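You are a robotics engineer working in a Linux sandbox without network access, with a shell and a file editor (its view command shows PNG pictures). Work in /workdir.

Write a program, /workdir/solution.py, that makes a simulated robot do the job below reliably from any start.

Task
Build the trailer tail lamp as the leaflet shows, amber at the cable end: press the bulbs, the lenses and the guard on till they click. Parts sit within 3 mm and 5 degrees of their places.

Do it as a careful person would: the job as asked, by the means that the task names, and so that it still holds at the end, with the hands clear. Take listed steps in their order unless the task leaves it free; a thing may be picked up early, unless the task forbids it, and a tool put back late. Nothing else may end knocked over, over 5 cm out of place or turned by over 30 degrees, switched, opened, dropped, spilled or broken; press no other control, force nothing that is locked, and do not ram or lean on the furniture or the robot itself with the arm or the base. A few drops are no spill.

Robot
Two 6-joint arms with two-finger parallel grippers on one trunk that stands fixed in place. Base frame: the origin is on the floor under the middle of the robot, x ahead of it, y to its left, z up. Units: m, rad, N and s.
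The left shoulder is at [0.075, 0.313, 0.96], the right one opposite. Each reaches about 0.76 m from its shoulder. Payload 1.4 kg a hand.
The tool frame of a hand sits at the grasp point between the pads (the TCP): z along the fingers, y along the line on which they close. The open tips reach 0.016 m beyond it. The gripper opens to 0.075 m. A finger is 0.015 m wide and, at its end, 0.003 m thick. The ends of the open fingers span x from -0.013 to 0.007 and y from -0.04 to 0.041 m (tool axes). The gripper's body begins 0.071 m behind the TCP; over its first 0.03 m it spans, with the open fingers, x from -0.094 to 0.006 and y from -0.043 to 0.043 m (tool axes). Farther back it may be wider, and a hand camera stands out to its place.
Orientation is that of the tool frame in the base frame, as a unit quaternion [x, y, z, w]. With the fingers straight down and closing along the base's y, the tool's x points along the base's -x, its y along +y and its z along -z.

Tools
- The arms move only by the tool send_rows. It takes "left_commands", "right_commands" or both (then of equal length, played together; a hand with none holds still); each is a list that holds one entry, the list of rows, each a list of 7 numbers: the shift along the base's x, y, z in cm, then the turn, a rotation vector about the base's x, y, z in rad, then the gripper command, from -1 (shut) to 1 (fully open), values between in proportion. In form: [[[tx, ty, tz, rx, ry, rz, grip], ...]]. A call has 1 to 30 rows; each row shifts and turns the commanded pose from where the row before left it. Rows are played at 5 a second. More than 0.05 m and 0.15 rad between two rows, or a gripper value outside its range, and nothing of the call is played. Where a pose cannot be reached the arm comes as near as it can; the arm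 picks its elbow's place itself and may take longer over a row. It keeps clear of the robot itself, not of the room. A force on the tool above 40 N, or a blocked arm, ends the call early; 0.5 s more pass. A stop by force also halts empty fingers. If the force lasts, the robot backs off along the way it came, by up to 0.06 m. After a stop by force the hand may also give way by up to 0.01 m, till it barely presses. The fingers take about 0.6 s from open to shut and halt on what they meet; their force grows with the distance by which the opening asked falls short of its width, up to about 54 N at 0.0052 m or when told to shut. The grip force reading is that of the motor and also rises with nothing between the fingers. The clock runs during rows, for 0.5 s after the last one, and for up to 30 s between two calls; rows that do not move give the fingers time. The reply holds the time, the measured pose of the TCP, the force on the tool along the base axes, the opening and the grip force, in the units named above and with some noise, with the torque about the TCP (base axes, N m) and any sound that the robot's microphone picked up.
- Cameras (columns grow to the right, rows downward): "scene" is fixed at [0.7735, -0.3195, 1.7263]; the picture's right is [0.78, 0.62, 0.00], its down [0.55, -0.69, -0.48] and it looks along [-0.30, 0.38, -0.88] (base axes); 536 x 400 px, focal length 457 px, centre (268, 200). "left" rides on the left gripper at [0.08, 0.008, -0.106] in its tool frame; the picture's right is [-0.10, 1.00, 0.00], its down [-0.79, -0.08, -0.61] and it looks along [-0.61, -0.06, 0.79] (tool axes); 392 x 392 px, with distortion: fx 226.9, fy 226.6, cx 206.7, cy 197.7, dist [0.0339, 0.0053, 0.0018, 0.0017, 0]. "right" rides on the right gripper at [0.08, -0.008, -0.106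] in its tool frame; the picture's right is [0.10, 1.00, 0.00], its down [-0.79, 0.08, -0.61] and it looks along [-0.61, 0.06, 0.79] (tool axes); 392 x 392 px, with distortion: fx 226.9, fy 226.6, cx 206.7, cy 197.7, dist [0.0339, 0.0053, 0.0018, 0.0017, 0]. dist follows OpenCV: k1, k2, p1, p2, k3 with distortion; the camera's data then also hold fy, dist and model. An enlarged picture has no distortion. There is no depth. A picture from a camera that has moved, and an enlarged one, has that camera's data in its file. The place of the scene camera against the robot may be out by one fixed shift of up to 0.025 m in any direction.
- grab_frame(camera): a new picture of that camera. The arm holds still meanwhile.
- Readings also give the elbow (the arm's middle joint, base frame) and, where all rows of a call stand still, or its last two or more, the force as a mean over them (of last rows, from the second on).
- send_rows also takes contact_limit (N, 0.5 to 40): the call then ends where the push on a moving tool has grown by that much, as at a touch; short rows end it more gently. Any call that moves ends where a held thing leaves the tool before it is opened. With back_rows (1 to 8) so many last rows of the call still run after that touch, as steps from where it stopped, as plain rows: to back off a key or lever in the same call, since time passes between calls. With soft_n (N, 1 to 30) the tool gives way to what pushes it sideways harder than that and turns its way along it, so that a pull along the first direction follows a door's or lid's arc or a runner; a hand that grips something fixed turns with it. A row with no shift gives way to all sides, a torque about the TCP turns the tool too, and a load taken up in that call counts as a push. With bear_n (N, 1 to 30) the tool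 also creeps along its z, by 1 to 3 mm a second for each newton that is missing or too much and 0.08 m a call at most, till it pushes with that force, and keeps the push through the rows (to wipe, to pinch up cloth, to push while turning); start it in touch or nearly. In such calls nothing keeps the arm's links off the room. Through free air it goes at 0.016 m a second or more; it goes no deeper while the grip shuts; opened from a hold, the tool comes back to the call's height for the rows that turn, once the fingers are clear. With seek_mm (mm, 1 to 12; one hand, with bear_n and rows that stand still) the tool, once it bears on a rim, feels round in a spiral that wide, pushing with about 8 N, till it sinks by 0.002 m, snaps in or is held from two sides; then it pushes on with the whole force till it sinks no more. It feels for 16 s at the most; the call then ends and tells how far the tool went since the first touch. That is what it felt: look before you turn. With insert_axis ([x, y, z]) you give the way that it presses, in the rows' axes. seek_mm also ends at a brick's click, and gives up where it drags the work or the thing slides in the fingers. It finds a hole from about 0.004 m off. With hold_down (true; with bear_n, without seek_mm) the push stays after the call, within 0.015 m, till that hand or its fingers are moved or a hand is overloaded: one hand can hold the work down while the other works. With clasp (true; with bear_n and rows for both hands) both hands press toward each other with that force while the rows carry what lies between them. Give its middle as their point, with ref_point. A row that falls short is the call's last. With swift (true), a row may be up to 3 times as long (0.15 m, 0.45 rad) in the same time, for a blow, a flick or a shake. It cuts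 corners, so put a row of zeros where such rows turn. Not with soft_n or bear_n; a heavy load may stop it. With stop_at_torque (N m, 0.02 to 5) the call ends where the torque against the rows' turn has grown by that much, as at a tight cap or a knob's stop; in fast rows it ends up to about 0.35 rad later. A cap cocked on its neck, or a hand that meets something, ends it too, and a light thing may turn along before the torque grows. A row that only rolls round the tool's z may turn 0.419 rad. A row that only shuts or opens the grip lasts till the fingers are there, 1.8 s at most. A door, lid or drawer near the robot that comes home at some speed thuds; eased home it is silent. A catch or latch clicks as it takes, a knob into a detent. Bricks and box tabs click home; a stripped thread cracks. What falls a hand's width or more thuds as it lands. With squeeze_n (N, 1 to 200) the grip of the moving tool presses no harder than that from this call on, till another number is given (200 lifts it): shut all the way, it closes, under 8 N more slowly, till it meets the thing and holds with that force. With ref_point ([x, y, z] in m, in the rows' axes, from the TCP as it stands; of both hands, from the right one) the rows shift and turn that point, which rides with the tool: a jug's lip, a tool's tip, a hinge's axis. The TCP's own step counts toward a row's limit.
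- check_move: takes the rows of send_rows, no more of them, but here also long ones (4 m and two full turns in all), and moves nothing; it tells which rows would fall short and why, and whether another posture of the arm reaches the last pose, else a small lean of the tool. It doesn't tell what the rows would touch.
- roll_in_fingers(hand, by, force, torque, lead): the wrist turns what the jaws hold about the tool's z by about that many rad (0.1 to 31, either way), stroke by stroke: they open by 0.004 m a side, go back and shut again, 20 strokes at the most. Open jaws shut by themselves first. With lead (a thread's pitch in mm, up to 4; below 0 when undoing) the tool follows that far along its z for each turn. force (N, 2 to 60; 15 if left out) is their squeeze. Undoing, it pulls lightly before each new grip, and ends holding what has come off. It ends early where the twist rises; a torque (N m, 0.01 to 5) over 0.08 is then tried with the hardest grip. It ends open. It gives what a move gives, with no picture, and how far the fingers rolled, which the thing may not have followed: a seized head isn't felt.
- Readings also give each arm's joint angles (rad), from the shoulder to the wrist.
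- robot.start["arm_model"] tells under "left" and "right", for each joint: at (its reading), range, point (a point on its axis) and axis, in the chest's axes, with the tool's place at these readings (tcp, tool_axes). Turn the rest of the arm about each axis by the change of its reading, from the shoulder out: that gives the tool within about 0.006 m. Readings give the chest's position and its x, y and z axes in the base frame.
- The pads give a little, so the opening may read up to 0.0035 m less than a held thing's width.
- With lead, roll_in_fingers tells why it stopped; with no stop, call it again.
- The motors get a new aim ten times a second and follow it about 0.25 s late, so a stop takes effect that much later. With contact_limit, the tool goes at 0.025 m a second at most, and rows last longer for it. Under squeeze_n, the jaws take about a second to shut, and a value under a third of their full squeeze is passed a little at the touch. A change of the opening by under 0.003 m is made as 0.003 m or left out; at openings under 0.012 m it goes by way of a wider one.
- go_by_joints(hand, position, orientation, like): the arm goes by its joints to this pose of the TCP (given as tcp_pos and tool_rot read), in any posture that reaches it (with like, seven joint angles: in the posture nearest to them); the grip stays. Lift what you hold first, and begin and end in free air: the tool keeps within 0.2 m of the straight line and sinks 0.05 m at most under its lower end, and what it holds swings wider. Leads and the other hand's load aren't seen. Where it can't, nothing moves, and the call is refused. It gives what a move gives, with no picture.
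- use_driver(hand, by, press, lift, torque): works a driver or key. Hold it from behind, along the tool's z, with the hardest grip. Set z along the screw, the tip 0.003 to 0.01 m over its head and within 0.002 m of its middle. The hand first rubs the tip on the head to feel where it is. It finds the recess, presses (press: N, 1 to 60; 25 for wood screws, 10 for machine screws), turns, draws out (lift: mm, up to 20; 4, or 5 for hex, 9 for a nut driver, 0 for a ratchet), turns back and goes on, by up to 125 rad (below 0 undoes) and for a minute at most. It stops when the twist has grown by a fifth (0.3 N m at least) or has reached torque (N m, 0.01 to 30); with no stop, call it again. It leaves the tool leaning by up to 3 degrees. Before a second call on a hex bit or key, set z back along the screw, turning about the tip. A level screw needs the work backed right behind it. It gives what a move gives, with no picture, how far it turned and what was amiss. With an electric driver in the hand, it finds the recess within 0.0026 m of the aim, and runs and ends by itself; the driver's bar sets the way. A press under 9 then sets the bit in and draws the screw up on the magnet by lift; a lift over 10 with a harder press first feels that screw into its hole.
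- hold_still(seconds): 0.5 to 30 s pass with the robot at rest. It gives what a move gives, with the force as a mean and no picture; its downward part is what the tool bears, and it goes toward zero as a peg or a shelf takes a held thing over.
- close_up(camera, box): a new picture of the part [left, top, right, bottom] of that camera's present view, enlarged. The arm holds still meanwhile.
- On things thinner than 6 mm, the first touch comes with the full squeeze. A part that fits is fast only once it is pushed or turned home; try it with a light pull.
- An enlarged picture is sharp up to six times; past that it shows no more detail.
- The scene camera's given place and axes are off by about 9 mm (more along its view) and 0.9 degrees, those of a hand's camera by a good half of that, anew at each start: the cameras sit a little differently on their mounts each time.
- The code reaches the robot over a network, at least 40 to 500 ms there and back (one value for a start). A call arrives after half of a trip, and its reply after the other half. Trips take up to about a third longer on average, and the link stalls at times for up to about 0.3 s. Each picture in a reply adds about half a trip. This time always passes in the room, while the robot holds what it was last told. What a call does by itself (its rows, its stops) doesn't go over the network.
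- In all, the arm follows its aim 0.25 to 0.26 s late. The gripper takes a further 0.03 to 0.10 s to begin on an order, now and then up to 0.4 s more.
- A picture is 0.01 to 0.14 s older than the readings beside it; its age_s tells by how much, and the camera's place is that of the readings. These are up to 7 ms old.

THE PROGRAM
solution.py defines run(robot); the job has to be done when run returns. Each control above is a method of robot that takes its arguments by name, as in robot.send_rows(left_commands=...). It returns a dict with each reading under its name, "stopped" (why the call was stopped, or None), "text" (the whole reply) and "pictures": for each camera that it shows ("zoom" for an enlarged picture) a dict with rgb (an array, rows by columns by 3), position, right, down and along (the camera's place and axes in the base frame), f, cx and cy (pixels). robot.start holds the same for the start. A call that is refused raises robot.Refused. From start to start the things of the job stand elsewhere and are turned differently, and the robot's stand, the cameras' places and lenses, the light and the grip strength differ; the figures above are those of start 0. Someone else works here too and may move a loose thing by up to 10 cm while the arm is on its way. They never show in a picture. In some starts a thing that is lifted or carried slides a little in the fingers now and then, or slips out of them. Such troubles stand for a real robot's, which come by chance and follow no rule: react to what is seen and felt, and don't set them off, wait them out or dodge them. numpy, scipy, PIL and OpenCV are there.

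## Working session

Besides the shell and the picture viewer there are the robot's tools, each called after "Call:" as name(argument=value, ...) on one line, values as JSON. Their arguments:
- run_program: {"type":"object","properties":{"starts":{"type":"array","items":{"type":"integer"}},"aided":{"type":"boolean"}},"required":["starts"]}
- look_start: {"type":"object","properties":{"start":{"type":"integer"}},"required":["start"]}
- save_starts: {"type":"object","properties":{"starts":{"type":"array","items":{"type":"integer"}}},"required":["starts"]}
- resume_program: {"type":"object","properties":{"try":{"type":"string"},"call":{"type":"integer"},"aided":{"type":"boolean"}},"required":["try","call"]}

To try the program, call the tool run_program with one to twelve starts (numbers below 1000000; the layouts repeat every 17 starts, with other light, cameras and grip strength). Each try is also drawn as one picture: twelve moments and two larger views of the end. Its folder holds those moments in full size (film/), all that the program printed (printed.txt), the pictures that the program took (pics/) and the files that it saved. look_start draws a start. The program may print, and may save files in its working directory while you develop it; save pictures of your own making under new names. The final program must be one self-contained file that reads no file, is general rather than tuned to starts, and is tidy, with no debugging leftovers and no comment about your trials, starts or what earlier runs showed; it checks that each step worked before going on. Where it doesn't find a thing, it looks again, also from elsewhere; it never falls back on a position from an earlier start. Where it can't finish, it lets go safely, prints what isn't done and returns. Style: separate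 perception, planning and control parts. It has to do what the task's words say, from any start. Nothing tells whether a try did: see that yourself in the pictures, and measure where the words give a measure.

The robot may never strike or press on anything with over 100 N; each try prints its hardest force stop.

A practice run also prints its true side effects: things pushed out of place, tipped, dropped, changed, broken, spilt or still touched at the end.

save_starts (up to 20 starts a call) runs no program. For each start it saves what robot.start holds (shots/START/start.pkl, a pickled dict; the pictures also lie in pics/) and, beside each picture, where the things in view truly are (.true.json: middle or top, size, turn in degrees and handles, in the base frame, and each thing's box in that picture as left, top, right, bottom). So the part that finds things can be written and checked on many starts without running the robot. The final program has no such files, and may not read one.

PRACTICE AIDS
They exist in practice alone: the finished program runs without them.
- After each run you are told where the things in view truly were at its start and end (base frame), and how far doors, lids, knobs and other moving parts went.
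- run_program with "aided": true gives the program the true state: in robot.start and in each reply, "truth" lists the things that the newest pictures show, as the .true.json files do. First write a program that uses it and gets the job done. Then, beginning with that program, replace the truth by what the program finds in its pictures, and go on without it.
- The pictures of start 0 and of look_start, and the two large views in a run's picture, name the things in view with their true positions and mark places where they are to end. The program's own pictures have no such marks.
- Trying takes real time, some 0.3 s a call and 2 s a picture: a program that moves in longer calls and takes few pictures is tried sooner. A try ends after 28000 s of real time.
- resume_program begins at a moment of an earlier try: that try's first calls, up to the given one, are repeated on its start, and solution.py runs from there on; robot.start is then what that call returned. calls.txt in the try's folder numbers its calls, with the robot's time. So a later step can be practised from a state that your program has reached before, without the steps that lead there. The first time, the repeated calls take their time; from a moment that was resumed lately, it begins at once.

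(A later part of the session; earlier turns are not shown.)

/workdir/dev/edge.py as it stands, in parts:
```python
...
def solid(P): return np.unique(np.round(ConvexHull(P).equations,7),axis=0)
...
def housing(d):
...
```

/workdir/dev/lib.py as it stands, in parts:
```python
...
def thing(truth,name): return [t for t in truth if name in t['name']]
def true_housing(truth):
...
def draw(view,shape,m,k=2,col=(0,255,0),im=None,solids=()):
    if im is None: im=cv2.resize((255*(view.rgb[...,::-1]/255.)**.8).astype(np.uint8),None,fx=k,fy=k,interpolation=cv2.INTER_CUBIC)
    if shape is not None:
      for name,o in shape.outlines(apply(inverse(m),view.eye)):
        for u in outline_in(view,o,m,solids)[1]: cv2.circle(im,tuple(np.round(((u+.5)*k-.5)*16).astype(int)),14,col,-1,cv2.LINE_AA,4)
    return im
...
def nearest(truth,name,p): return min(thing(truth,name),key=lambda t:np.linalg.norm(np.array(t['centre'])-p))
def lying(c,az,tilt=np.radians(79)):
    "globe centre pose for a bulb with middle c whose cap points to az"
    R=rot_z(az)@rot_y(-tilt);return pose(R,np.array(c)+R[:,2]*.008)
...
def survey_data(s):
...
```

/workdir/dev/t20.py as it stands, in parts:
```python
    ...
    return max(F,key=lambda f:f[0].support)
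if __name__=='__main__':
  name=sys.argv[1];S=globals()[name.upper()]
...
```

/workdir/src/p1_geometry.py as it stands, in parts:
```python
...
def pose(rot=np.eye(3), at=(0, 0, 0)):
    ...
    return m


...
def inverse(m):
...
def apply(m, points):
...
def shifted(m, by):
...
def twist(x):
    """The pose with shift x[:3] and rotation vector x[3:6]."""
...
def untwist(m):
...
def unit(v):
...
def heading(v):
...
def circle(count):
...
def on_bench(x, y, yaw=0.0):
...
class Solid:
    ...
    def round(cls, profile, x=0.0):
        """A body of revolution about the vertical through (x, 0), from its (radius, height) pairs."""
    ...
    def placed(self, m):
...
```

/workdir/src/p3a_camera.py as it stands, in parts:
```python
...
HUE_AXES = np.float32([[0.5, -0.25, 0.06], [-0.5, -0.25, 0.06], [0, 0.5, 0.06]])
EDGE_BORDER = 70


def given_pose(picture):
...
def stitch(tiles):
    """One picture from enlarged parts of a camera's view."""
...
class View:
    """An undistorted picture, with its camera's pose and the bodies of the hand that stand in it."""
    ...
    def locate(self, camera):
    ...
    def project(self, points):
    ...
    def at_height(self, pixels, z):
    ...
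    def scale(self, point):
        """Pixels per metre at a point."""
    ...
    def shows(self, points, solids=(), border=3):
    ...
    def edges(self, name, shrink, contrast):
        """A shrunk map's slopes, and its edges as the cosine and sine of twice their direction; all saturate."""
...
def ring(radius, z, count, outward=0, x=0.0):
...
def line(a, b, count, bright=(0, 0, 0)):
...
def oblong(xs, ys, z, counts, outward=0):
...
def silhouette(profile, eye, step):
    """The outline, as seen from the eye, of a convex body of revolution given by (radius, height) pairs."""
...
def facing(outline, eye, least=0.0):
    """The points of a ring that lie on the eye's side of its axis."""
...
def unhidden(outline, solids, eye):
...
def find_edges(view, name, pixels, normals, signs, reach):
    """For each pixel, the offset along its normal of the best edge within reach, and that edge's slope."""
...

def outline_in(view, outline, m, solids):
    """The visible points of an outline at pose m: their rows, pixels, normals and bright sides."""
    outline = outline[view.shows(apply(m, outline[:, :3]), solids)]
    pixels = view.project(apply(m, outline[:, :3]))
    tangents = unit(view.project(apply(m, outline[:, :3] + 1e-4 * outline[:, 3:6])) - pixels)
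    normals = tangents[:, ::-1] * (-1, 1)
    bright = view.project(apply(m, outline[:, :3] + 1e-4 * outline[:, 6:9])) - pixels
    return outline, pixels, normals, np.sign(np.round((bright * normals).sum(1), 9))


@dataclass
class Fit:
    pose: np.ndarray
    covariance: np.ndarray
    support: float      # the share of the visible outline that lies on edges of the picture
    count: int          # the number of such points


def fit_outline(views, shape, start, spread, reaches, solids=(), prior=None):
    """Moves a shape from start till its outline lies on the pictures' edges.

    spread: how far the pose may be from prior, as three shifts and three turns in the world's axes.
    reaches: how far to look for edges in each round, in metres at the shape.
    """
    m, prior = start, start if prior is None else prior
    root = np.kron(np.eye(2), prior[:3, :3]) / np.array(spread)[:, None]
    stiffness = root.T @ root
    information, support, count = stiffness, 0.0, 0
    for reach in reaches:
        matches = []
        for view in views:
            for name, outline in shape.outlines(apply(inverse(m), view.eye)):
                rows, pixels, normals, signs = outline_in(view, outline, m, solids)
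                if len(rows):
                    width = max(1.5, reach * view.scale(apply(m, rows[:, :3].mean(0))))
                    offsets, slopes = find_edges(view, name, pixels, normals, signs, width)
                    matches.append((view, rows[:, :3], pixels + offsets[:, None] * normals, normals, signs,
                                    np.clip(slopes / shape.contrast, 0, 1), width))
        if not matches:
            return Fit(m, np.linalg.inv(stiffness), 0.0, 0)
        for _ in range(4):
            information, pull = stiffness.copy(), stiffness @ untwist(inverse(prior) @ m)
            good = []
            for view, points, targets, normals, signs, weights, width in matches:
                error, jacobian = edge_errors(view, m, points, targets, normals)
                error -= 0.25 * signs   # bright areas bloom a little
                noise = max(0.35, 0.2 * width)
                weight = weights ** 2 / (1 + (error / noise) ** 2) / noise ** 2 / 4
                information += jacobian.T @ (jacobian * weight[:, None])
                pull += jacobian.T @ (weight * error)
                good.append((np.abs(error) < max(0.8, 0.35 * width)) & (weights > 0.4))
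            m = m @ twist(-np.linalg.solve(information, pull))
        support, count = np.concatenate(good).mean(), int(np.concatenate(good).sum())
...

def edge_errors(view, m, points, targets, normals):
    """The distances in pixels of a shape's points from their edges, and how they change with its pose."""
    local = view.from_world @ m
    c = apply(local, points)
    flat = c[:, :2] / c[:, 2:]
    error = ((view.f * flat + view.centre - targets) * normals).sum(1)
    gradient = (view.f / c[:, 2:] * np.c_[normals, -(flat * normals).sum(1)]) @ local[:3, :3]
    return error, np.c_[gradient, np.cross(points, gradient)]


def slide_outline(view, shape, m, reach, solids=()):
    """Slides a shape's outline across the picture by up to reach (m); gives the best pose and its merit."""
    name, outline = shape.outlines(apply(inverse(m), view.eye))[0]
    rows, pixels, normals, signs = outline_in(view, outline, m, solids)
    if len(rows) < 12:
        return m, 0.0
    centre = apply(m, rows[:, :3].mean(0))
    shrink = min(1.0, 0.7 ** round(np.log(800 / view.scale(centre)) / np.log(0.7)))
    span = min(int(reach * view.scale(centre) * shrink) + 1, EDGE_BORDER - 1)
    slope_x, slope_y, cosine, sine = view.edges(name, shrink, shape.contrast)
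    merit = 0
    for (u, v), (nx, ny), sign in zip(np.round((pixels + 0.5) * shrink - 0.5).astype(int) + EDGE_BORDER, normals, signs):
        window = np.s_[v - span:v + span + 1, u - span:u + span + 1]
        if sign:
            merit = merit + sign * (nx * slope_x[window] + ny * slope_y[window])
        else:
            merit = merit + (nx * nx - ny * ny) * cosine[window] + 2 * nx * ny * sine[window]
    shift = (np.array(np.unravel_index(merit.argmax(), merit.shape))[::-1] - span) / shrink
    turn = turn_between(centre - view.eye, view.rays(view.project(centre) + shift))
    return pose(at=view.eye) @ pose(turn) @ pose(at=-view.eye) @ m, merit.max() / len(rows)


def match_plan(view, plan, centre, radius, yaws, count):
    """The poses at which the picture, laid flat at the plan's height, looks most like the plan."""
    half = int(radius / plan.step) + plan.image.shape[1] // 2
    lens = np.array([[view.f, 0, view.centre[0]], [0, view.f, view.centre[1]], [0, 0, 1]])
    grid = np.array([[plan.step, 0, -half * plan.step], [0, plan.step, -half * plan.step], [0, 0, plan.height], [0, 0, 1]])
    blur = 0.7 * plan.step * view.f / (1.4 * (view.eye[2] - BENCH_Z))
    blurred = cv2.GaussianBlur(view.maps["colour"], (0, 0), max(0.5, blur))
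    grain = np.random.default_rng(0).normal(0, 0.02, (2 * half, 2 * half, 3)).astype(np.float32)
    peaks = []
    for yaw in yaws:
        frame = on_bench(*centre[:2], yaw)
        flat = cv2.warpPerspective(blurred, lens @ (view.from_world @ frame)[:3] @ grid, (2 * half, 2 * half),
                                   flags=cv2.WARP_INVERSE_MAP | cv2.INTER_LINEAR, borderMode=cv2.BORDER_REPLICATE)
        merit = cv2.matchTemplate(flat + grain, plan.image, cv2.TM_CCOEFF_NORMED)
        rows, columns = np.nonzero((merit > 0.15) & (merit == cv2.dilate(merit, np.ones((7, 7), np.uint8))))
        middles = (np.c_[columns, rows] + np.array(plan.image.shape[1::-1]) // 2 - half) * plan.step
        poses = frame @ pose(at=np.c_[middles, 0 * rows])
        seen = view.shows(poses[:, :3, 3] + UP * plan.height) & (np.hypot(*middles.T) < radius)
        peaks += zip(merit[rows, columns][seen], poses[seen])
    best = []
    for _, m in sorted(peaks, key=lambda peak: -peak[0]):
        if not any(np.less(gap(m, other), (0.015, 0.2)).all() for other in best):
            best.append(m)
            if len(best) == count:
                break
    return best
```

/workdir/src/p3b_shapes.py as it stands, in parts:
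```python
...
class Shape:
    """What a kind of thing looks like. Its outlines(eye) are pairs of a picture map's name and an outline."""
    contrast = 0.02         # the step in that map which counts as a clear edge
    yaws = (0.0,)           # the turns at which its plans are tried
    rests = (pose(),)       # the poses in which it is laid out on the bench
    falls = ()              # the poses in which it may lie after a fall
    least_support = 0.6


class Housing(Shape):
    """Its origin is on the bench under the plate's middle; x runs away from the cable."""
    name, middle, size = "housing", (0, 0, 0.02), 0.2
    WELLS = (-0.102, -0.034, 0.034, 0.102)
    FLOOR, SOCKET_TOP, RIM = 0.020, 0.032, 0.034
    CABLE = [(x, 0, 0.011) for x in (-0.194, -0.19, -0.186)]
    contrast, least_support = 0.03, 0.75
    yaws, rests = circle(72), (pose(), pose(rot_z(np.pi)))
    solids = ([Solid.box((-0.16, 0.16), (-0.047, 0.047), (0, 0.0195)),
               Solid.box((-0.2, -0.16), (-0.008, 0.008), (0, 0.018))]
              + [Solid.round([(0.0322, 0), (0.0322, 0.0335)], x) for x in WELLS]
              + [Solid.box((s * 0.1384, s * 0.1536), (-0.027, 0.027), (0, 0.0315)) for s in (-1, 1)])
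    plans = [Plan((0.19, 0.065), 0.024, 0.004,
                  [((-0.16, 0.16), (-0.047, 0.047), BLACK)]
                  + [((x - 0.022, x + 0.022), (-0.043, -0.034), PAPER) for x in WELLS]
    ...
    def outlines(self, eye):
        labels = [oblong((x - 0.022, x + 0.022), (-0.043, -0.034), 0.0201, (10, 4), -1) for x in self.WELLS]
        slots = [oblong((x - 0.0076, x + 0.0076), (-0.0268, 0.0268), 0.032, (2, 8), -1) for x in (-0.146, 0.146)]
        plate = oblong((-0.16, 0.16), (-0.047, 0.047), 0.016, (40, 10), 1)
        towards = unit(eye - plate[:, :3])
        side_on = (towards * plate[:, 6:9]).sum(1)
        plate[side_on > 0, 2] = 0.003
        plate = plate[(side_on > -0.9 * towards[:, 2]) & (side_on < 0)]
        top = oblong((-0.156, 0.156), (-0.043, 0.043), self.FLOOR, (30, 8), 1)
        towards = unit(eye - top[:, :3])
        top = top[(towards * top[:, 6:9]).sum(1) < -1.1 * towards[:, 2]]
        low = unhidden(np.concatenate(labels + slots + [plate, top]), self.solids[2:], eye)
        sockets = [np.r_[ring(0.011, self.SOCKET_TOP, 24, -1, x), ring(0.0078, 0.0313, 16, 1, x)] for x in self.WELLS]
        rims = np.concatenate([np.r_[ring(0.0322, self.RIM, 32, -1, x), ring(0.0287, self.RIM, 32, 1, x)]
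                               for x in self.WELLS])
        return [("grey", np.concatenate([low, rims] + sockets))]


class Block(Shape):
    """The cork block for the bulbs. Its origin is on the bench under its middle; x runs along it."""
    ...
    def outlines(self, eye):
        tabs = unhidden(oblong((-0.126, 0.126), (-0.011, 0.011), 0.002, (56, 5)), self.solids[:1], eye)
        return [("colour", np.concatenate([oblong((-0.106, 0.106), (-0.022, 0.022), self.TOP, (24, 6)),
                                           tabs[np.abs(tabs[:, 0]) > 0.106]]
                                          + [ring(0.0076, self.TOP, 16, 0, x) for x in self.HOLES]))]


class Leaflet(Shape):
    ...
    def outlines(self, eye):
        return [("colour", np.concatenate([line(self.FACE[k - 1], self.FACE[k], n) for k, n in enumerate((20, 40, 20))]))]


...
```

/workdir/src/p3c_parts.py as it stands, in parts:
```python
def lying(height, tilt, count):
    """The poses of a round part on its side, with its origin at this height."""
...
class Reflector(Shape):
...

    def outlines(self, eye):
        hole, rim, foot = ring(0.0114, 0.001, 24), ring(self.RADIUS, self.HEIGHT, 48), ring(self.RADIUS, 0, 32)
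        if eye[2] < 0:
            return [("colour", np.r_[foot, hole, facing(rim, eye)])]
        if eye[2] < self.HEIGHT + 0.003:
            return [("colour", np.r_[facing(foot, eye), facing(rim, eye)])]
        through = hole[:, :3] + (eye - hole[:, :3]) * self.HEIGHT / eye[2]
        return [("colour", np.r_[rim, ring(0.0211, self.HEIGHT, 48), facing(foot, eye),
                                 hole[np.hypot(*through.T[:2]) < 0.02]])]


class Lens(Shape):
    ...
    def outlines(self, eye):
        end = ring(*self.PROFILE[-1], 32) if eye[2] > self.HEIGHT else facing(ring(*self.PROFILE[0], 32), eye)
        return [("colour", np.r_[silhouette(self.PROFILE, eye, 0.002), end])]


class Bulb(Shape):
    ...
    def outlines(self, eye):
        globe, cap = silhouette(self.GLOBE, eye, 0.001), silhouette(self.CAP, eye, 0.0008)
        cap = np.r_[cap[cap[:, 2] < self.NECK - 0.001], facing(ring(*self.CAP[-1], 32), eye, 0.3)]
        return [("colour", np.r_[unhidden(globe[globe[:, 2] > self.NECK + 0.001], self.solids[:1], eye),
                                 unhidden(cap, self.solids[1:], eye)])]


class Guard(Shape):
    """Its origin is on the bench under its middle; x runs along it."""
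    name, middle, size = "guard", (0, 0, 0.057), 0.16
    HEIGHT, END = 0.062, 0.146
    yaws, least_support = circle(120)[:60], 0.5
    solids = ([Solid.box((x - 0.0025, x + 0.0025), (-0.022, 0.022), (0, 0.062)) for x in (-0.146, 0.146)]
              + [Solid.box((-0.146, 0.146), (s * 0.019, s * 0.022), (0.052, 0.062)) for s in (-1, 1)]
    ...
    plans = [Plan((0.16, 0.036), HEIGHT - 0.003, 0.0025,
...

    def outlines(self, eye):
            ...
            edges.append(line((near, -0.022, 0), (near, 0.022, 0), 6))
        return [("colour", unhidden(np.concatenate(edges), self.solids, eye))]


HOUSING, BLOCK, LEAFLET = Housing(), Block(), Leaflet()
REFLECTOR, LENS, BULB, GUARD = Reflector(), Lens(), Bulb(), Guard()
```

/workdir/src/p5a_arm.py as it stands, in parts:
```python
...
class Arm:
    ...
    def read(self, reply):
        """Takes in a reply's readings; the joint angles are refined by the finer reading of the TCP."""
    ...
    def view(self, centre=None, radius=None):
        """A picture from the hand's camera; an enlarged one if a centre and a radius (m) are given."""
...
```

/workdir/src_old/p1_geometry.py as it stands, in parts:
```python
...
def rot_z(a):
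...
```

```bash
cd /workdir; python3 - <<'E'
import re
p='src/p3a_camera.py';s=open(p).read()
s=s.replace('''    support: float      # the share of the visible outline that lies on edges of the picture
    count: int          # the number of such points
''','''    support: float      # the share of the visible outline that lies on edges of the picture
    quality: float = 0.0    # also weighs how well the edges' directions agree, and how much is in view
''')
s=s.replace('''def fit_outline(views, shape, start, spread, reaches, solids=(), prior=None):
    """Moves a shape from start till its outline lies on the pictures' edges.
''','''def fit_outline(view, shape, start, spread, reaches, solids, prior):
    """Moves a shape from start till its outline lies on the picture's edges.
''')
old=s[s.index('    m, prior = start, start if prior is None else prior'):s.index('def edge_errors')]
new='''    root = np.kron(np.eye(2), prior[:3, :3]) / np.array(spread)[:, None]
    m, stiffness = start, root.T @ root
    for reach in reaches:
        points, pixels, normals, signs = outline_in(view, shape, m, solids)
        if len(points) < 12:
            return Fit(m, np.linalg.inv(stiffness), 0.0)
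        width = max(1.5, reach * view.scale(apply(m, points.mean(0))))
        offsets, slopes = find_edges(view, shape.map, pixels, normals, signs, width)
        targets = pixels + (offsets + BLOOM * signs)[:, None] * normals
        strength, noise = np.clip(slopes / shape.contrast, 0, 1), max(0.35, 0.2 * width)
        for _ in range(4):
            error, jacobian = edge_errors(view, m, points, targets, normals)
            weight = strength ** 2 / (noise ** 2 + error ** 2) / 4
            information = stiffness + jacobian.T @ (jacobian * weight[:, None])
            pull = stiffness @ untwist(inverse(prior) @ m) + jacobian.T @ (weight * error)
            m = m @ twist(-np.linalg.solve(information, pull))
    return Fit(m, np.linalg.inv(information), np.mean((np.abs(error) < max(0.8, 0.35 * width)) & (strength > 0.4)))


'''
s=s.replace(old,new)
old=s[s.index('def outline_in('):s.index('@dataclass\nclass Fit')]
new='''def outline_in(view, shape, m, solids):
    """The visible points of a shape's outline at pose m: their places in it, pixels, normals and bright sides."""
    outline = shape.outline(apply(inverse(m), view.eye))
    points, tangents, brights = np.split(outline[view.shows(apply(m, outline[:, :3]), solids)], 3, axis=1)
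    pixels = view.project(apply(m, points))
    normals = unit(view.project(apply(m, points + 1e-4 * tangents)) - pixels)[:, ::-1] * (-1, 1)
    bright = view.project(apply(m, points + 1e-4 * brights)) - pixels
    return points, pixels, normals, np.sign(np.round((bright * normals).sum(1), 9))


'''
s=s.replace(old,new)
s=s.replace('''    name, outline = shape.outlines(apply(inverse(m), view.eye))[0]
    rows, pixels, normals, signs = outline_in(view, outline, m, solids)
    if len(rows) < 12:
        return m, 0.0
    centre = apply(m, rows[:, :3].mean(0))
''','''    points, pixels, normals, signs = outline_in(view, shape, m, solids)
    if len(points) < 12:
        return m, 0.0
    centre = apply(m, points.mean(0))
''').replace('view.edges(name, shrink, shape.contrast)','view.edges(shape.map, shrink, shape.contrast)').replace('merit.max() / len(rows)','merit.max() / len(points)')
s=s.replace('''EDGE_BORDER = 70
''','''EDGE_BORDER = 70
BLOOM = 0.25    # pixels by which a bright area looks wider than it is
''')
s=s.replace('''def match_plan(''','''def best_fit(view, shape, starts, reach, spread, solids=(), finest=0.001):
    """Slides a shape from each of several poses, and fits it from the two that do best."""
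    slid = sorted(((*slide_outline(view, shape, m, reach, solids), m) for m in starts), key=lambda each: -each[1])
    fits = []
    for m, merit, start in slid[:2]:
        fit = fit_outline(view, shape, m, spread, (0.003, 0.002, 0.0015, 0.001, finest), solids, start)
        outline = shape.outline(apply(inverse(fit.pose), view.eye))
        in_view = view.shows(apply(fit.pose, outline[:, :3]), solids).mean()
        fit.quality = (fit.support + merit) / 2 * min(1.0, in_view / 0.6)
        fits.append(fit)
    return max(fits, key=lambda fit: fit.quality)


def match_plan(''')
open(p,'w').write(s)
p='src/p3b_shapes.py';s=open(p).read()
s=s.replace('def outlines(','def outline(')
s=s.replace('''    """What a kind of thing looks like. Its outlines(eye) are pairs of a picture map's name and an outline."""
    contrast = 0.02         # the step in that map which counts as a clear edge
''','''    """What a kind of thing looks like; outline(eye) gives its edges as seen from a place in its own frame."""
    map = "colour"          # the picture's map in which they are sought
    contrast = 0.02         # the step in that map which counts as a clear edge
''').replace('''    least_support = 0.6
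''','''    least_quality = 0.6     # of a fit that counts as a find
''').replace('contrast, least_support = 0.03, 0.75','map, contrast, least_quality = "grey", 0.03, 0.75')
s=s.replace('return [("grey", np.concatenate([low, rims] + sockets))]','return np.concatenate([low, rims] + sockets)')
s=s.replace('''        return [("colour", np.concatenate([oblong((-0.106, 0.106), (-0.022, 0.022), self.TOP, (24, 6)),
                                           tabs[np.abs(tabs[:, 0]) > 0.106]]
                                          + [ring(0.0076, self.TOP, 16, 0, x) for x in self.HOLES]))]''','''        return np.concatenate([oblong((-0.106, 0.106), (-0.022, 0.022), self.TOP, (24, 6)), tabs[np.abs(tabs[:, 0]) > 0.106]]
                              + [ring(0.0076, self.TOP, 16, 0, x) for x in self.HOLES])''')
s=s.replace('return [("colour", np.concatenate([line(self.FACE[k - 1], self.FACE[k], n) for k, n in enumerate((20, 40, 20))]))]','return np.concatenate([line(self.FACE[k - 1], self.FACE[k], n) for k, n in enumerate((20, 40, 20))])')
open(p,'w').write(s)
p='src/p3c_parts.py';s=open(p).read()
s=s.replace('def outlines(','def outline(').replace('least_support = circle(120)[:60], 0.5','least_quality = circle(120)[:60], 0.66')
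s=s.replace('return [("colour", np.r_[foot, hole, facing(rim, eye)])]','return np.r_[foot, hole, facing(rim, eye)]')
s=s.replace('return [("colour", np.r_[facing(foot, eye), facing(rim, eye)])]','return np.r_[facing(foot, eye), facing(rim, eye)]')
s=s.replace('''return [("colour", np.r_[rim, ring(0.0211, self.HEIGHT, 48), facing(foot, eye),
                                 hole[np.hypot(*through.T[:2]) < 0.02]])]''','return np.r_[rim, ring(0.0211, self.HEIGHT, 48), facing(foot, eye), hole[np.hypot(*through.T[:2]) < 0.02]]')
s=s.replace('return [("colour", np.r_[silhouette(self.PROFILE, eye, 0.002), end])]','return np.r_[silhouette(self.PROFILE, eye, 0.002), end]')
s=s.replace('''return [("colour", np.r_[unhidden(globe[globe[:, 2] > self.NECK + 0.001], self.solids[:1], eye),
                                 unhidden(cap, self.solids[1:], eye)])]''','''return np.r_[unhidden(globe[globe[:, 2] > self.NECK + 0.001], self.solids[:1], eye),
                     unhidden(cap, self.solids[1:], eye)]''')
s=s.replace('return [("colour", unhidden(np.concatenate(edges), self.solids, eye))]','return unhidden(np.concatenate(edges), self.solids, eye)')
open(p,'w').write(s)
p='dev/lib.py';s=open(p).read()
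s=s.replace('''      for name,o in shape.outlines(apply(inverse(m),view.eye)):
        for u in outline_in(view,o,m,solids)[1]:''','''        for u in outline_in(view,shape,m,solids)[1]:''').replace('def lying(c,','def lying_bulb(c,')
open(p,'w').write(s)
E
grep -n '"colour"' src/p3[bc]*.py
cat > src/p3d_bench.py <<'E'


# ======================================================================================================
# Perception, 3: finding the things on the bench
# ======================================================================================================

# How many there are of each kind and colour; each kind is sought before those that it may hide.
STOCK = {(LEAFLET, ""): 1, (GUARD, ""): 1, (LENS, "amber"): 1, (LENS, "red"): 2, (LENS, "clear"): 1,
         (REFLECTOR, ""): 4, (BLOCK, ""): 1, (BULB, "amber"): 1, (BULB, "clear"): 3}
CORNERS = unit(np.array(list(itertools.product((-1, 0, 1), repeat=3)), float))


@dataclass(eq=False)
class Thing:
    shape: Shape
    pose: np.ndarray
    colour: str = ""
    quality: float = 0.0    # of the best fit so far
    detail: float = 0.0     # pixels per metre in the picture that gave its pose

    @property
    def middle(self):
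        return apply(self.pose, self.shape.middle)

    @property
    def solids(self):
        return [solid.placed(self.pose) for solid in self.shape.solids]


def paint_at(view, points):
    """The median logarithms of red, green and blue at these points."""
    pixels = np.clip(np.round(view.project(points)).astype(int), 0, view.size - 1)
    return np.median(np.log(view.rgb[pixels[:, 1], pixels[:, 0]] + 20.0), axis=0)


def colour_of(view, shape, m):
    if shape not in (LENS, BULB):
        return ""
    red, green, blue = paint_at(view, apply(m, shape.middle + 0.55 * shape.RADIUS * CORNERS))
    return "clear" if red - blue < 0.9 else "red" if green - blue < 0.35 * (red - blue) else "amber"


def find_housing(view, centre, radius):
    """The housing's best fit within radius of centre. Its blue cable tells which way round it lies."""
    fits = []
    for guess in match_plan(view, HOUSING.plans[0], centre, radius, HOUSING.yaws, 5):
        for rest in HOUSING.rests:
            fit = best_fit(view, HOUSING, guess @ rest @ pose(rot_z(np.linspace(-0.06, 0.06, 5))), 0.015,
                           [0.03, 0.03, 0.02, 0.04, 0.04, 0.1])
            cable = apply(fit.pose, HOUSING.CABLE)
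            red, _, blue = paint_at(view, cable)
            fit.quality += 0.3 * (blue - red > 0.3 and view.shows(cable).all())
            fits.append(fit)
    return max((fit for fit in fits if fit.quality > HOUSING.least_quality), key=lambda fit: fit.quality, default=None)


def levelled(m):
    """The pose on the bench of a thing that stands flat on it."""
    return on_bench(*m[:2, 3], heading(m[:3, 0]))


class Bench:
    """What is known of the things on the bench."""

    def __init__(self):
        self.housing = None
        self.loose = []     # also the leaflet and the block
        self.fitted = []    # parts on the housing, each with its pose in the housing's frame

    def stock(self, shape, colour=None):
        return [thing for thing in self.loose if thing.shape is shape and colour in (None, thing.colour)]

    def wanted(self, shape, colour):
        return STOCK.get((shape, colour), 0) - sum((p.shape, p.colour) == (shape, colour) for p, _ in self.fitted)

    def missing(self):
        return [kind for kind in STOCK if len(self.stock(*kind)) < self.wanted(*kind)]

    def things(self, but=()):
        return [thing for thing in [self.housing, *self.loose, *(part for part, _ in self.fitted)] if thing not in but]

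    def solids(self, but=()):
        return [solid for thing in self.things(but) for solid in thing.solids]

    def move_housing(self, m):
        self.housing = Thing(HOUSING, levelled(m))
        for part, seat in self.fitted:
            part.pose = self.housing.pose @ seat

    def search(self, view, shapes, centre, radius, robot_solids, fallen=False):
        """Takes in what a view shows of these shapes within radius of centre."""
        for shape in shapes:
            solids = robot_solids + self.solids(but=self.stock(shape))
            for plan in shape.plans:
                for guess in match_plan(view, plan, centre, radius, shape.yaws, 16 if len(shape.yaws) == 1 else 3):
                    point = guess[:3, 3] + UP * plan.height
                    if shape is LEAFLET or view.shows(point[None] + UP * 0.004, solids)[0] or len(shape.yaws) > 1:
                        self.try_guess(view, shape, self.rests_at(view, shape, guess, point, fallen), solids)

    def rests_at(self, view, shape, guess, point, fallen):
        """The poses in which a shape may lie, given a point that it covers in the view."""
        poses = guess @ np.array(shape.rests + shape.falls * fallen)
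        if len(shape.yaws) > 1:
            return poses
        middles = apply(poses, shape.middle)
        poses = shifted(poses, np.array([view.at_height(view.project(point), z) for z in middles[:, 2]]) - middles)
        if shape is BULB and self.stock(BLOCK):
            x, y, _ = apply(inverse(self.stock(BLOCK)[0].pose), poses[0, :3, 3])
            return poses[:1] if np.hypot(np.subtract(Block.HOLES, x), y).min() < 0.009 else poses[1:]
        return poses

    def try_guess(self, view, shape, starts, solids):
        fit = best_fit(view, shape, starts, 0.012, [0.02, 0.02, 0.003, 0.02, 0.02, 0.3], solids)
        found = Thing(shape, fit.pose, colour_of(view, shape, fit.pose), fit.quality)
        found.detail = view.scale(found.middle) * unit(view.eye - found.middle)[2]
        if hasattr(self, "spy"): self.spy(view, found, fit)
        if fit.quality < shape.least_quality:
            return
        sight = unit(found.middle - view.eye)
        for known in self.stock(shape):
            if np.linalg.norm(np.cross(known.middle - found.middle, sight)) < 0.7 * shape.size:
                if found.detail * found.quality ** 2 > known.detail * known.quality ** 2:
                    self.loose[self.loose.index(known)] = found
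                return
        self.loose.append(found)
        rivals = self.stock(shape, found.colour)
        if len(rivals) > self.wanted(shape, found.colour):
            self.loose.remove(min(rivals, key=lambda thing: thing.quality))
E
cat > dev/t22.py <<'E'
from lib import *
def report(B,layout,to_true=np.eye(4)):
    o=[]
    for t in B.loose:
        n=t.shape.name;T=thing(layout,n);mid=apply(to_true@t.pose,{'bulb':(0,0,-.008),'guard':(0,0,.031)}.get(n,t.shape.middle))
        if n in('block','leaflet'): o.append('%s%.2f'%(n[:2],t.quality));continue
        e,nm=min([(np.linalg.norm(mid-x['centre']),x['name']) for x in T]);bad=e>.012 or (t.colour and t.colour.replace('clear','white' if n=='lens' else 'clear') not in nm)
        o.append('%s%s%.2f/%d%s'%(n[0].upper(),t.colour[:1],t.quality,e*1000,'!!!' if bad else ''))
    return ' '.join(o)
if __name__=='__main__':
  out={}
  for s in map(int,sys.argv[1:]) if sys.argv[1:] else range(17,34):
    d=survey_data(s);v=View(stitch(d['tiles']));H=true_housing(d['layout']);t=time.time()
    F=find_housing(v,(.45,0),.55)
    if F is None: print(s,'no housing');continue
    v.locate(H@inverse(F.pose)@v.pose);B=Bench();B.move_housing(H);rej=[]
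    def spy(view,f,fit):
        if .45<fit.quality<f.shape.least_quality: rej.append('%s%s%.2f'%(f.shape.name[:3],f.colour[:1],fit.quality)+('*' if any(np.linalg.norm(f.middle-x['centre'])<.015 for x in thing(d['layout'],f.shape.name)) else ''))
    B.spy=spy
    B.search(v,[LEAFLET,GUARD,LENS,REFLECTOR,BLOCK,BULB],H[:3,3],.62,[])
    print(s,'H%.2f'%F.quality,np.round(untwist(inverse(H)@F.pose)[5],2),report(B,d['layout']),'| miss',[a.name+c for a,c in B.missing()],'| rej',*rej,'%.0fs'%(time.time()-t))
E
cd dev; export OMP_NUM_THREADS=1; (python3 t22.py 17 18 19 20 21 22 23 24 25 > /tmp/r.txt 2>&1 &) ; python3 t22.py 26 27 28 29 30 31 32 33; sleep 8; cat /tmp/r.txt
```

```text
src/p3b_shapes.py:31:    map = "colour"          # the picture's map in which they are sought
26 H0.80 0.02 le0.80 G0.74/4 Lr0.93/5 Lc0.70/6 R0.76/4 R0.73/3 R0.70/3 Bc0.63/443!!! Bc0.64/492!!! | miss ['lensamber', 'lensred', 'reflector', 'block', 'bulbamber', 'bulbclear'] | rej gua0.53 bula0.57* bulc0.46 bulc0.51 bulr0.47 bulc0.48 bulc0.47 12s
27 H0.97 -0.0 le0.87 G0.81/1 Lr0.90/2 La0.89/3 Lr0.87/6 Lc0.85/1 R0.72/5 R0.74/5 R0.70/3 Ba0.86/8 Bc0.63/40!!! Bc0.87/6 Bc0.89/6 | miss ['reflector', 'block'] | rej gua0.55 gua0.55 bulc0.47 bulc0.48 bulc0.45 11s
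28 no housing
29 H0.97 -0.0 le0.85 G0.89/2 La0.84/3 Lr0.89/3 Lr0.82/5 Lc0.79/2 R0.74/5 R0.69/3 R0.72/4 R0.74/1 Ba0.66/2 Bc0.81/6 Bc0.86/4 Bc0.77/7 | miss ['block'] | rej lea0.58 lea0.52 gua0.56 gua0.53 bulc0.50 10s
30 H0.99 0.02 le0.85 G0.83/0 La0.88/2 Lr0.86/2 Lr0.87/6 Lc0.78/3 R0.80/1 bl0.73 Ba0.82/1 Bc0.97/1 Bc0.79/4 Bc0.81/4 | miss ['reflector'] | rej gua0.50 gua0.49 ref0.57* bula0.53 bula0.52 bulr0.51 bulc0.49 bulc0.46 11s
31 H1.13 -0.02 le0.64 G0.78/2 Lr0.86/2 Lr0.83/2 La0.87/2 Lc0.79/3 R0.73/3 R0.72/3 R0.74/2 R0.77/3 bl0.83 Ba0.75/1 Bc0.92/1 Bc0.76/3 Bc0.86/3 | miss [] | rej gua0.51 gua0.59 bulc0.55* bulc0.50* bulc0.50 9s
32 H0.79 -0.0 le0.83 G0.87/5 Lr0.89/10 Lr0.81/6 La0.88/6 Lc0.78/8 R0.72/7 R0.69/6 R0.71/4 R0.67/6 bl0.87 Ba0.72/2 Bc0.88/1 Bc0.83/7 Bc0.85/4 | miss [] | rej gua0.51 10s
33 H0.92 -0.0 le0.87 G0.84/3 La0.88/2 Lr0.91/2 Lr0.91/3 Lc0.81/3 R0.76/3 R0.74/4 R0.73/3 R0.70/3 bl0.71 Ba0.74/4 Bc0.88/4 Bc0.81/5 Bc0.80/5 | miss [] | rej lea0.53 gua0.52 gua0.54 bulr0.46 bulc0.47 10s
17 H0.85 -0.02 le0.80 G0.74/2 La0.88/2 Lr0.84/1 Lr0.89/3 Lc0.80/1 R0.70/5 R0.72/3 R0.70/2 bl0.85 Ba0.78/4 Bc0.87/4 Bc0.83/6 Bc0.82/4 | miss ['reflector'] | rej gua0.49 gua0.54 ref0.56* bulc0.46 10s
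18 H0.98 0.02 le0.89 G0.73/6 La0.84/3 Lr0.88/6 Lr0.86/4 Lc0.72/4 R0.72/3 R0.72/2 R0.77/1 R0.71/2 Ba0.77/4 Bc0.84/3 Bc0.92/6 Bc0.83/5 | miss ['block'] | rej gua0.51 bula0.51 bula0.52 bulc0.51 bulc0.48 bulc0.57 11s
19 H0.90 -0.0 le0.90 G0.88/1 La0.88/2 Lr0.89/3 Lr0.86/6 Lc0.77/6 R0.78/3 R0.72/4 R0.81/4 R0.72/4 bl0.86 Ba0.78/6 Bc0.83/6 Bc0.85/4 Bc0.90/5 | miss [] | rej lea0.46 gua0.57 gua0.56 bulc0.47 10s
20 no housing
21 no housing
22 H0.93 0.01 le0.85 G0.88/0 La0.87/2 Lr0.88/3 Lr0.87/5 Lc0.80/3 R0.72/2 R0.74/3 R0.74/5 R0.75/3 Ba0.77/7 Bc0.86/5 Bc0.84/4 Bc0.90/4 | miss ['block'] | rej lea0.51 gua0.60 gua0.65 ref0.45 bula0.46* bulc0.56 bulc0.51 bulc0.46 bulc0.47 10s
23 H0.90 -0.0 le0.88 G0.90/2 Lr0.87/4 Lr0.86/6 La0.86/4 Lc0.74/5 R0.75/3 R0.80/4 R0.74/4 Ba0.71/29!!! Bc0.64/36!!! Bc0.75/1 Bc0.77/2 | miss ['reflector', 'block'] | rej lea0.59 gua0.50 gua0.58 bula0.54 bulc0.48 10s
24 no housing
25 H0.95 -0.0 le0.82 G0.89/2 Lr0.86/12!!! Lr0.71/6 La0.92/9 Lc0.80/7 R0.75/2 R0.77/2 R0.78/1 Ba0.63/41!!! Bc0.89/4 Bc0.84/4 | miss ['reflector', 'block', 'bulbclear'] | rej gua0.53 bulr0.47 bulc0.56 10s
```

```bash
cd /workdir; cat > /tmp/g.py <<'E'
import numpy as np
# finger polygon in tool (x,z)
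P=np.array([(0.007,-0.05),(0.007,0.016),(-0.013,0.016),(-0.0215,0),(-0.037,-0.02),(-0.054,-0.041)])
for deg in (-20,-10,0,10,20,30,40,50,58):
    t=np.radians(deg);R=np.array([[-np.cos(t),np.sin(t)],[-np.sin(t),-np.cos(t)]])  # (fwd, up)
    W=P@R.T;low=W[:,1].min();z=low+.0115;xs=[]
    for a,b in zip(W,W[1:]):
        if (a[1]-z)*(b[1]-z)<0: xs.append(a[0]+(z-a[1])/(b[1]-a[1])*(b[0]-a[0]))
    xs+=list(W[W[:,1]<z,0]);c=(min(xs)+max(xs))/2
    h=np.linalg.solve(R,[c,low+.0065]);print(deg,'half',round((max(xs)-min(xs))*500,1),'along,depth',np.round(h*1000,1))
E
python3 /tmp/g.py; grep -h -E "down|arrive|after|held|pre " runs/012_start8/printed.txt | cut -c1-150 | head -70
```

```text
-20 half 15.8 along,depth [-7.9 10.9]
-10 half 14.3 along,depth [-6.6 10.5]
0 half 13.1 along,depth [-6.1  9.5]
10 half 12.2 along,depth [-4.1 11.4]
20 half 11.8 along,depth [-2.4 12.5]
30 half 12.0 along,depth [-0.9 13. ]
40 half 11.7 along,depth [ 1.3 12.3]
50 half 11.7 along,depth [ 3.3 10.3]
58 half 12.8 along,depth [4.5 7.8]
   pre 0.8164112357525898 0.9172932330827067 [2.1 1.9 2.9]
   arrive [ 3.9 -1.6  9.7] [ 0.1 -0.2 -0.5]
   held 0.9545454545454546 [  0.5  -0.4   0.4   9.5 -17.1   0. ] sd [0.2 0.1 0.3 5.1 4.5 1. ]
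   held 0.9636363636363636 [-0.1 -0.1  0.1 -1.1  2.5 -0. ] sd [0.2 0.1 0.2 4.3 3.9 1. ]
   arrive [ 0.6  4.  -0.1] [ 0.1  1.8 -1.2] [0.3 0.5 0.4] [ 0.3 -0.2  0.4]
     down [-0.3 -0.3 15.7] [-1.8  1.   2.3] 44.9
     down [-0.2 -0.2 12.6] [0.2 0.4 2.7] 44.9
     down [-0.5 -0.3  9. ] [2.7 0.9 1.5] 44.9
   down (array([-102.,    0.,   36.]), 1) housing moved [0. 0. 0.]
   after (array([-102.,    0.,   29.]), 0) housing moved [0. 0. 0.]
   pre 0.887526553446837 0.49514563106796117 [-1.3 -4.4 -9.4]
   arrive [-1.8  0.6  0.6] [-0.4 -0.3 -0.3]
   held 0.6867469879518072 [ -1.    1.1   5.9  40.  -93.3  -0. ] sd [0.1 0.4 0.5 7.8 6.6 1. ]
   held 0.7954545454545454 [  0.2   1.4   1.4 -27.3  -6.1   0. ] sd [0.1 0.3 0.4 7.1 5.1 1. ]
   arrive [ 1.5 -2.4 -1.3] [ 0.8 -0.1 -0.9] [0.2 0.5 0.1]
     down [-1.1  0.8 12.3] [ 0.7 -0.7  1.8] 23.2
     down [-0.9  0.9  8.9] [-2.  -0.5  2.2] 23.2
     down [-0.6  1.1  6.2] [-0.3 -0.5  1.9] 23.2
     down [0.6 0.9 5. ] [-2.2 -1.   2.7] 23.2
     down [0.7 0.7 2.3] [1.3 0.  2.9] 23.2
     down [0.8 0.7 1.9] [0.3 0.  2.3] 23.2
     down [0.6 0.7 1.4] [-2.7 -1.3  4.9] 23.2
     down [0.6 0.7 1.3] [-1.7 -1.6  7.1] 23.2
     down [0.6 0.7 1.3] [-2.9 -0.6  8.8] 23.2
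     down [0.6 0.7 1.2] [-3.1 -1.6 10.1] 23.2
     down [0.6 0.7 1.1] [-1.8 -0.8 12.3] 23.2
     down [0.7 0.7 0.8] [-3.8 -0.4 13.8] 23.2
     down [0.7 0.8 0.7] [-4.2 -1.5 15.8] 23.2
     down [0.7 0.8 0.6] [-5.6 -0.9 18.4] 23.2
   down (array([-102.,   -1.,   43.]), 2) housing moved [0. 0. 0.]
   after (array([-102.,    0.,   39.]), 0) housing moved [0. 0. 0.]
   arrive [-0.   2.   1.1] [-0.2  1.1 -0.1] [-0.3 -0.1 -0.9]
   pre 0.7887128754313851 0.7475728155339806 [-0.6  0.4  0.8]
   arrive [-0.7  1.9 -0.7] [ 0.3 -0.3  0.2]
   held 0.9759036144578314 [ -0.5  -0.1   0.5  -3.7 -23.7   0. ] sd [0.1 0.3 0.4 6.1 5.  1. ]
   held 0.963855421686747 [-0.1  0.2  0.1 -1.4 -5.3  0. ] sd [0.1 0.3 0.4 6.3 4.9 1. ]
   arrive [ 0.4 -4.3  0.7] [0.9 0.8 0.2] [-0.5  1.  -0.1] [0.1 0.9 0.3] [1.3 0.8 0.7] [-0.1  0.9 -0.3]
     down [-0.8  1.  11.6] [-0.2  0.4  2.4] 23.2
     down [-0.3  1.   8.8] [ 0.  -0.1  2. ] 23.2
     down [-0.2  1.   7. ] [1.1 0.8 2.4] 23.2
     down [-0.4  1.   2.9] [1.9 0.1 1.8] 23.2
     down [-0.5  0.9  0.9] [0.4 0.3 3. ] 23.2
     down [-0.5  0.9  0.8] [-0.7  0.4  4.6] 23.2
     down [-0.5  0.9  0.8] [-0.4  0.1  6.8] 23.2
   down (array([-34.,   0.,  39.]), 1) housing moved [0. 0. 0.]
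   after (array([-34.,   0.,  39.]), 0) housing moved [0. 0. 0.]
   arrive [-0.2  0.   0.2]
```

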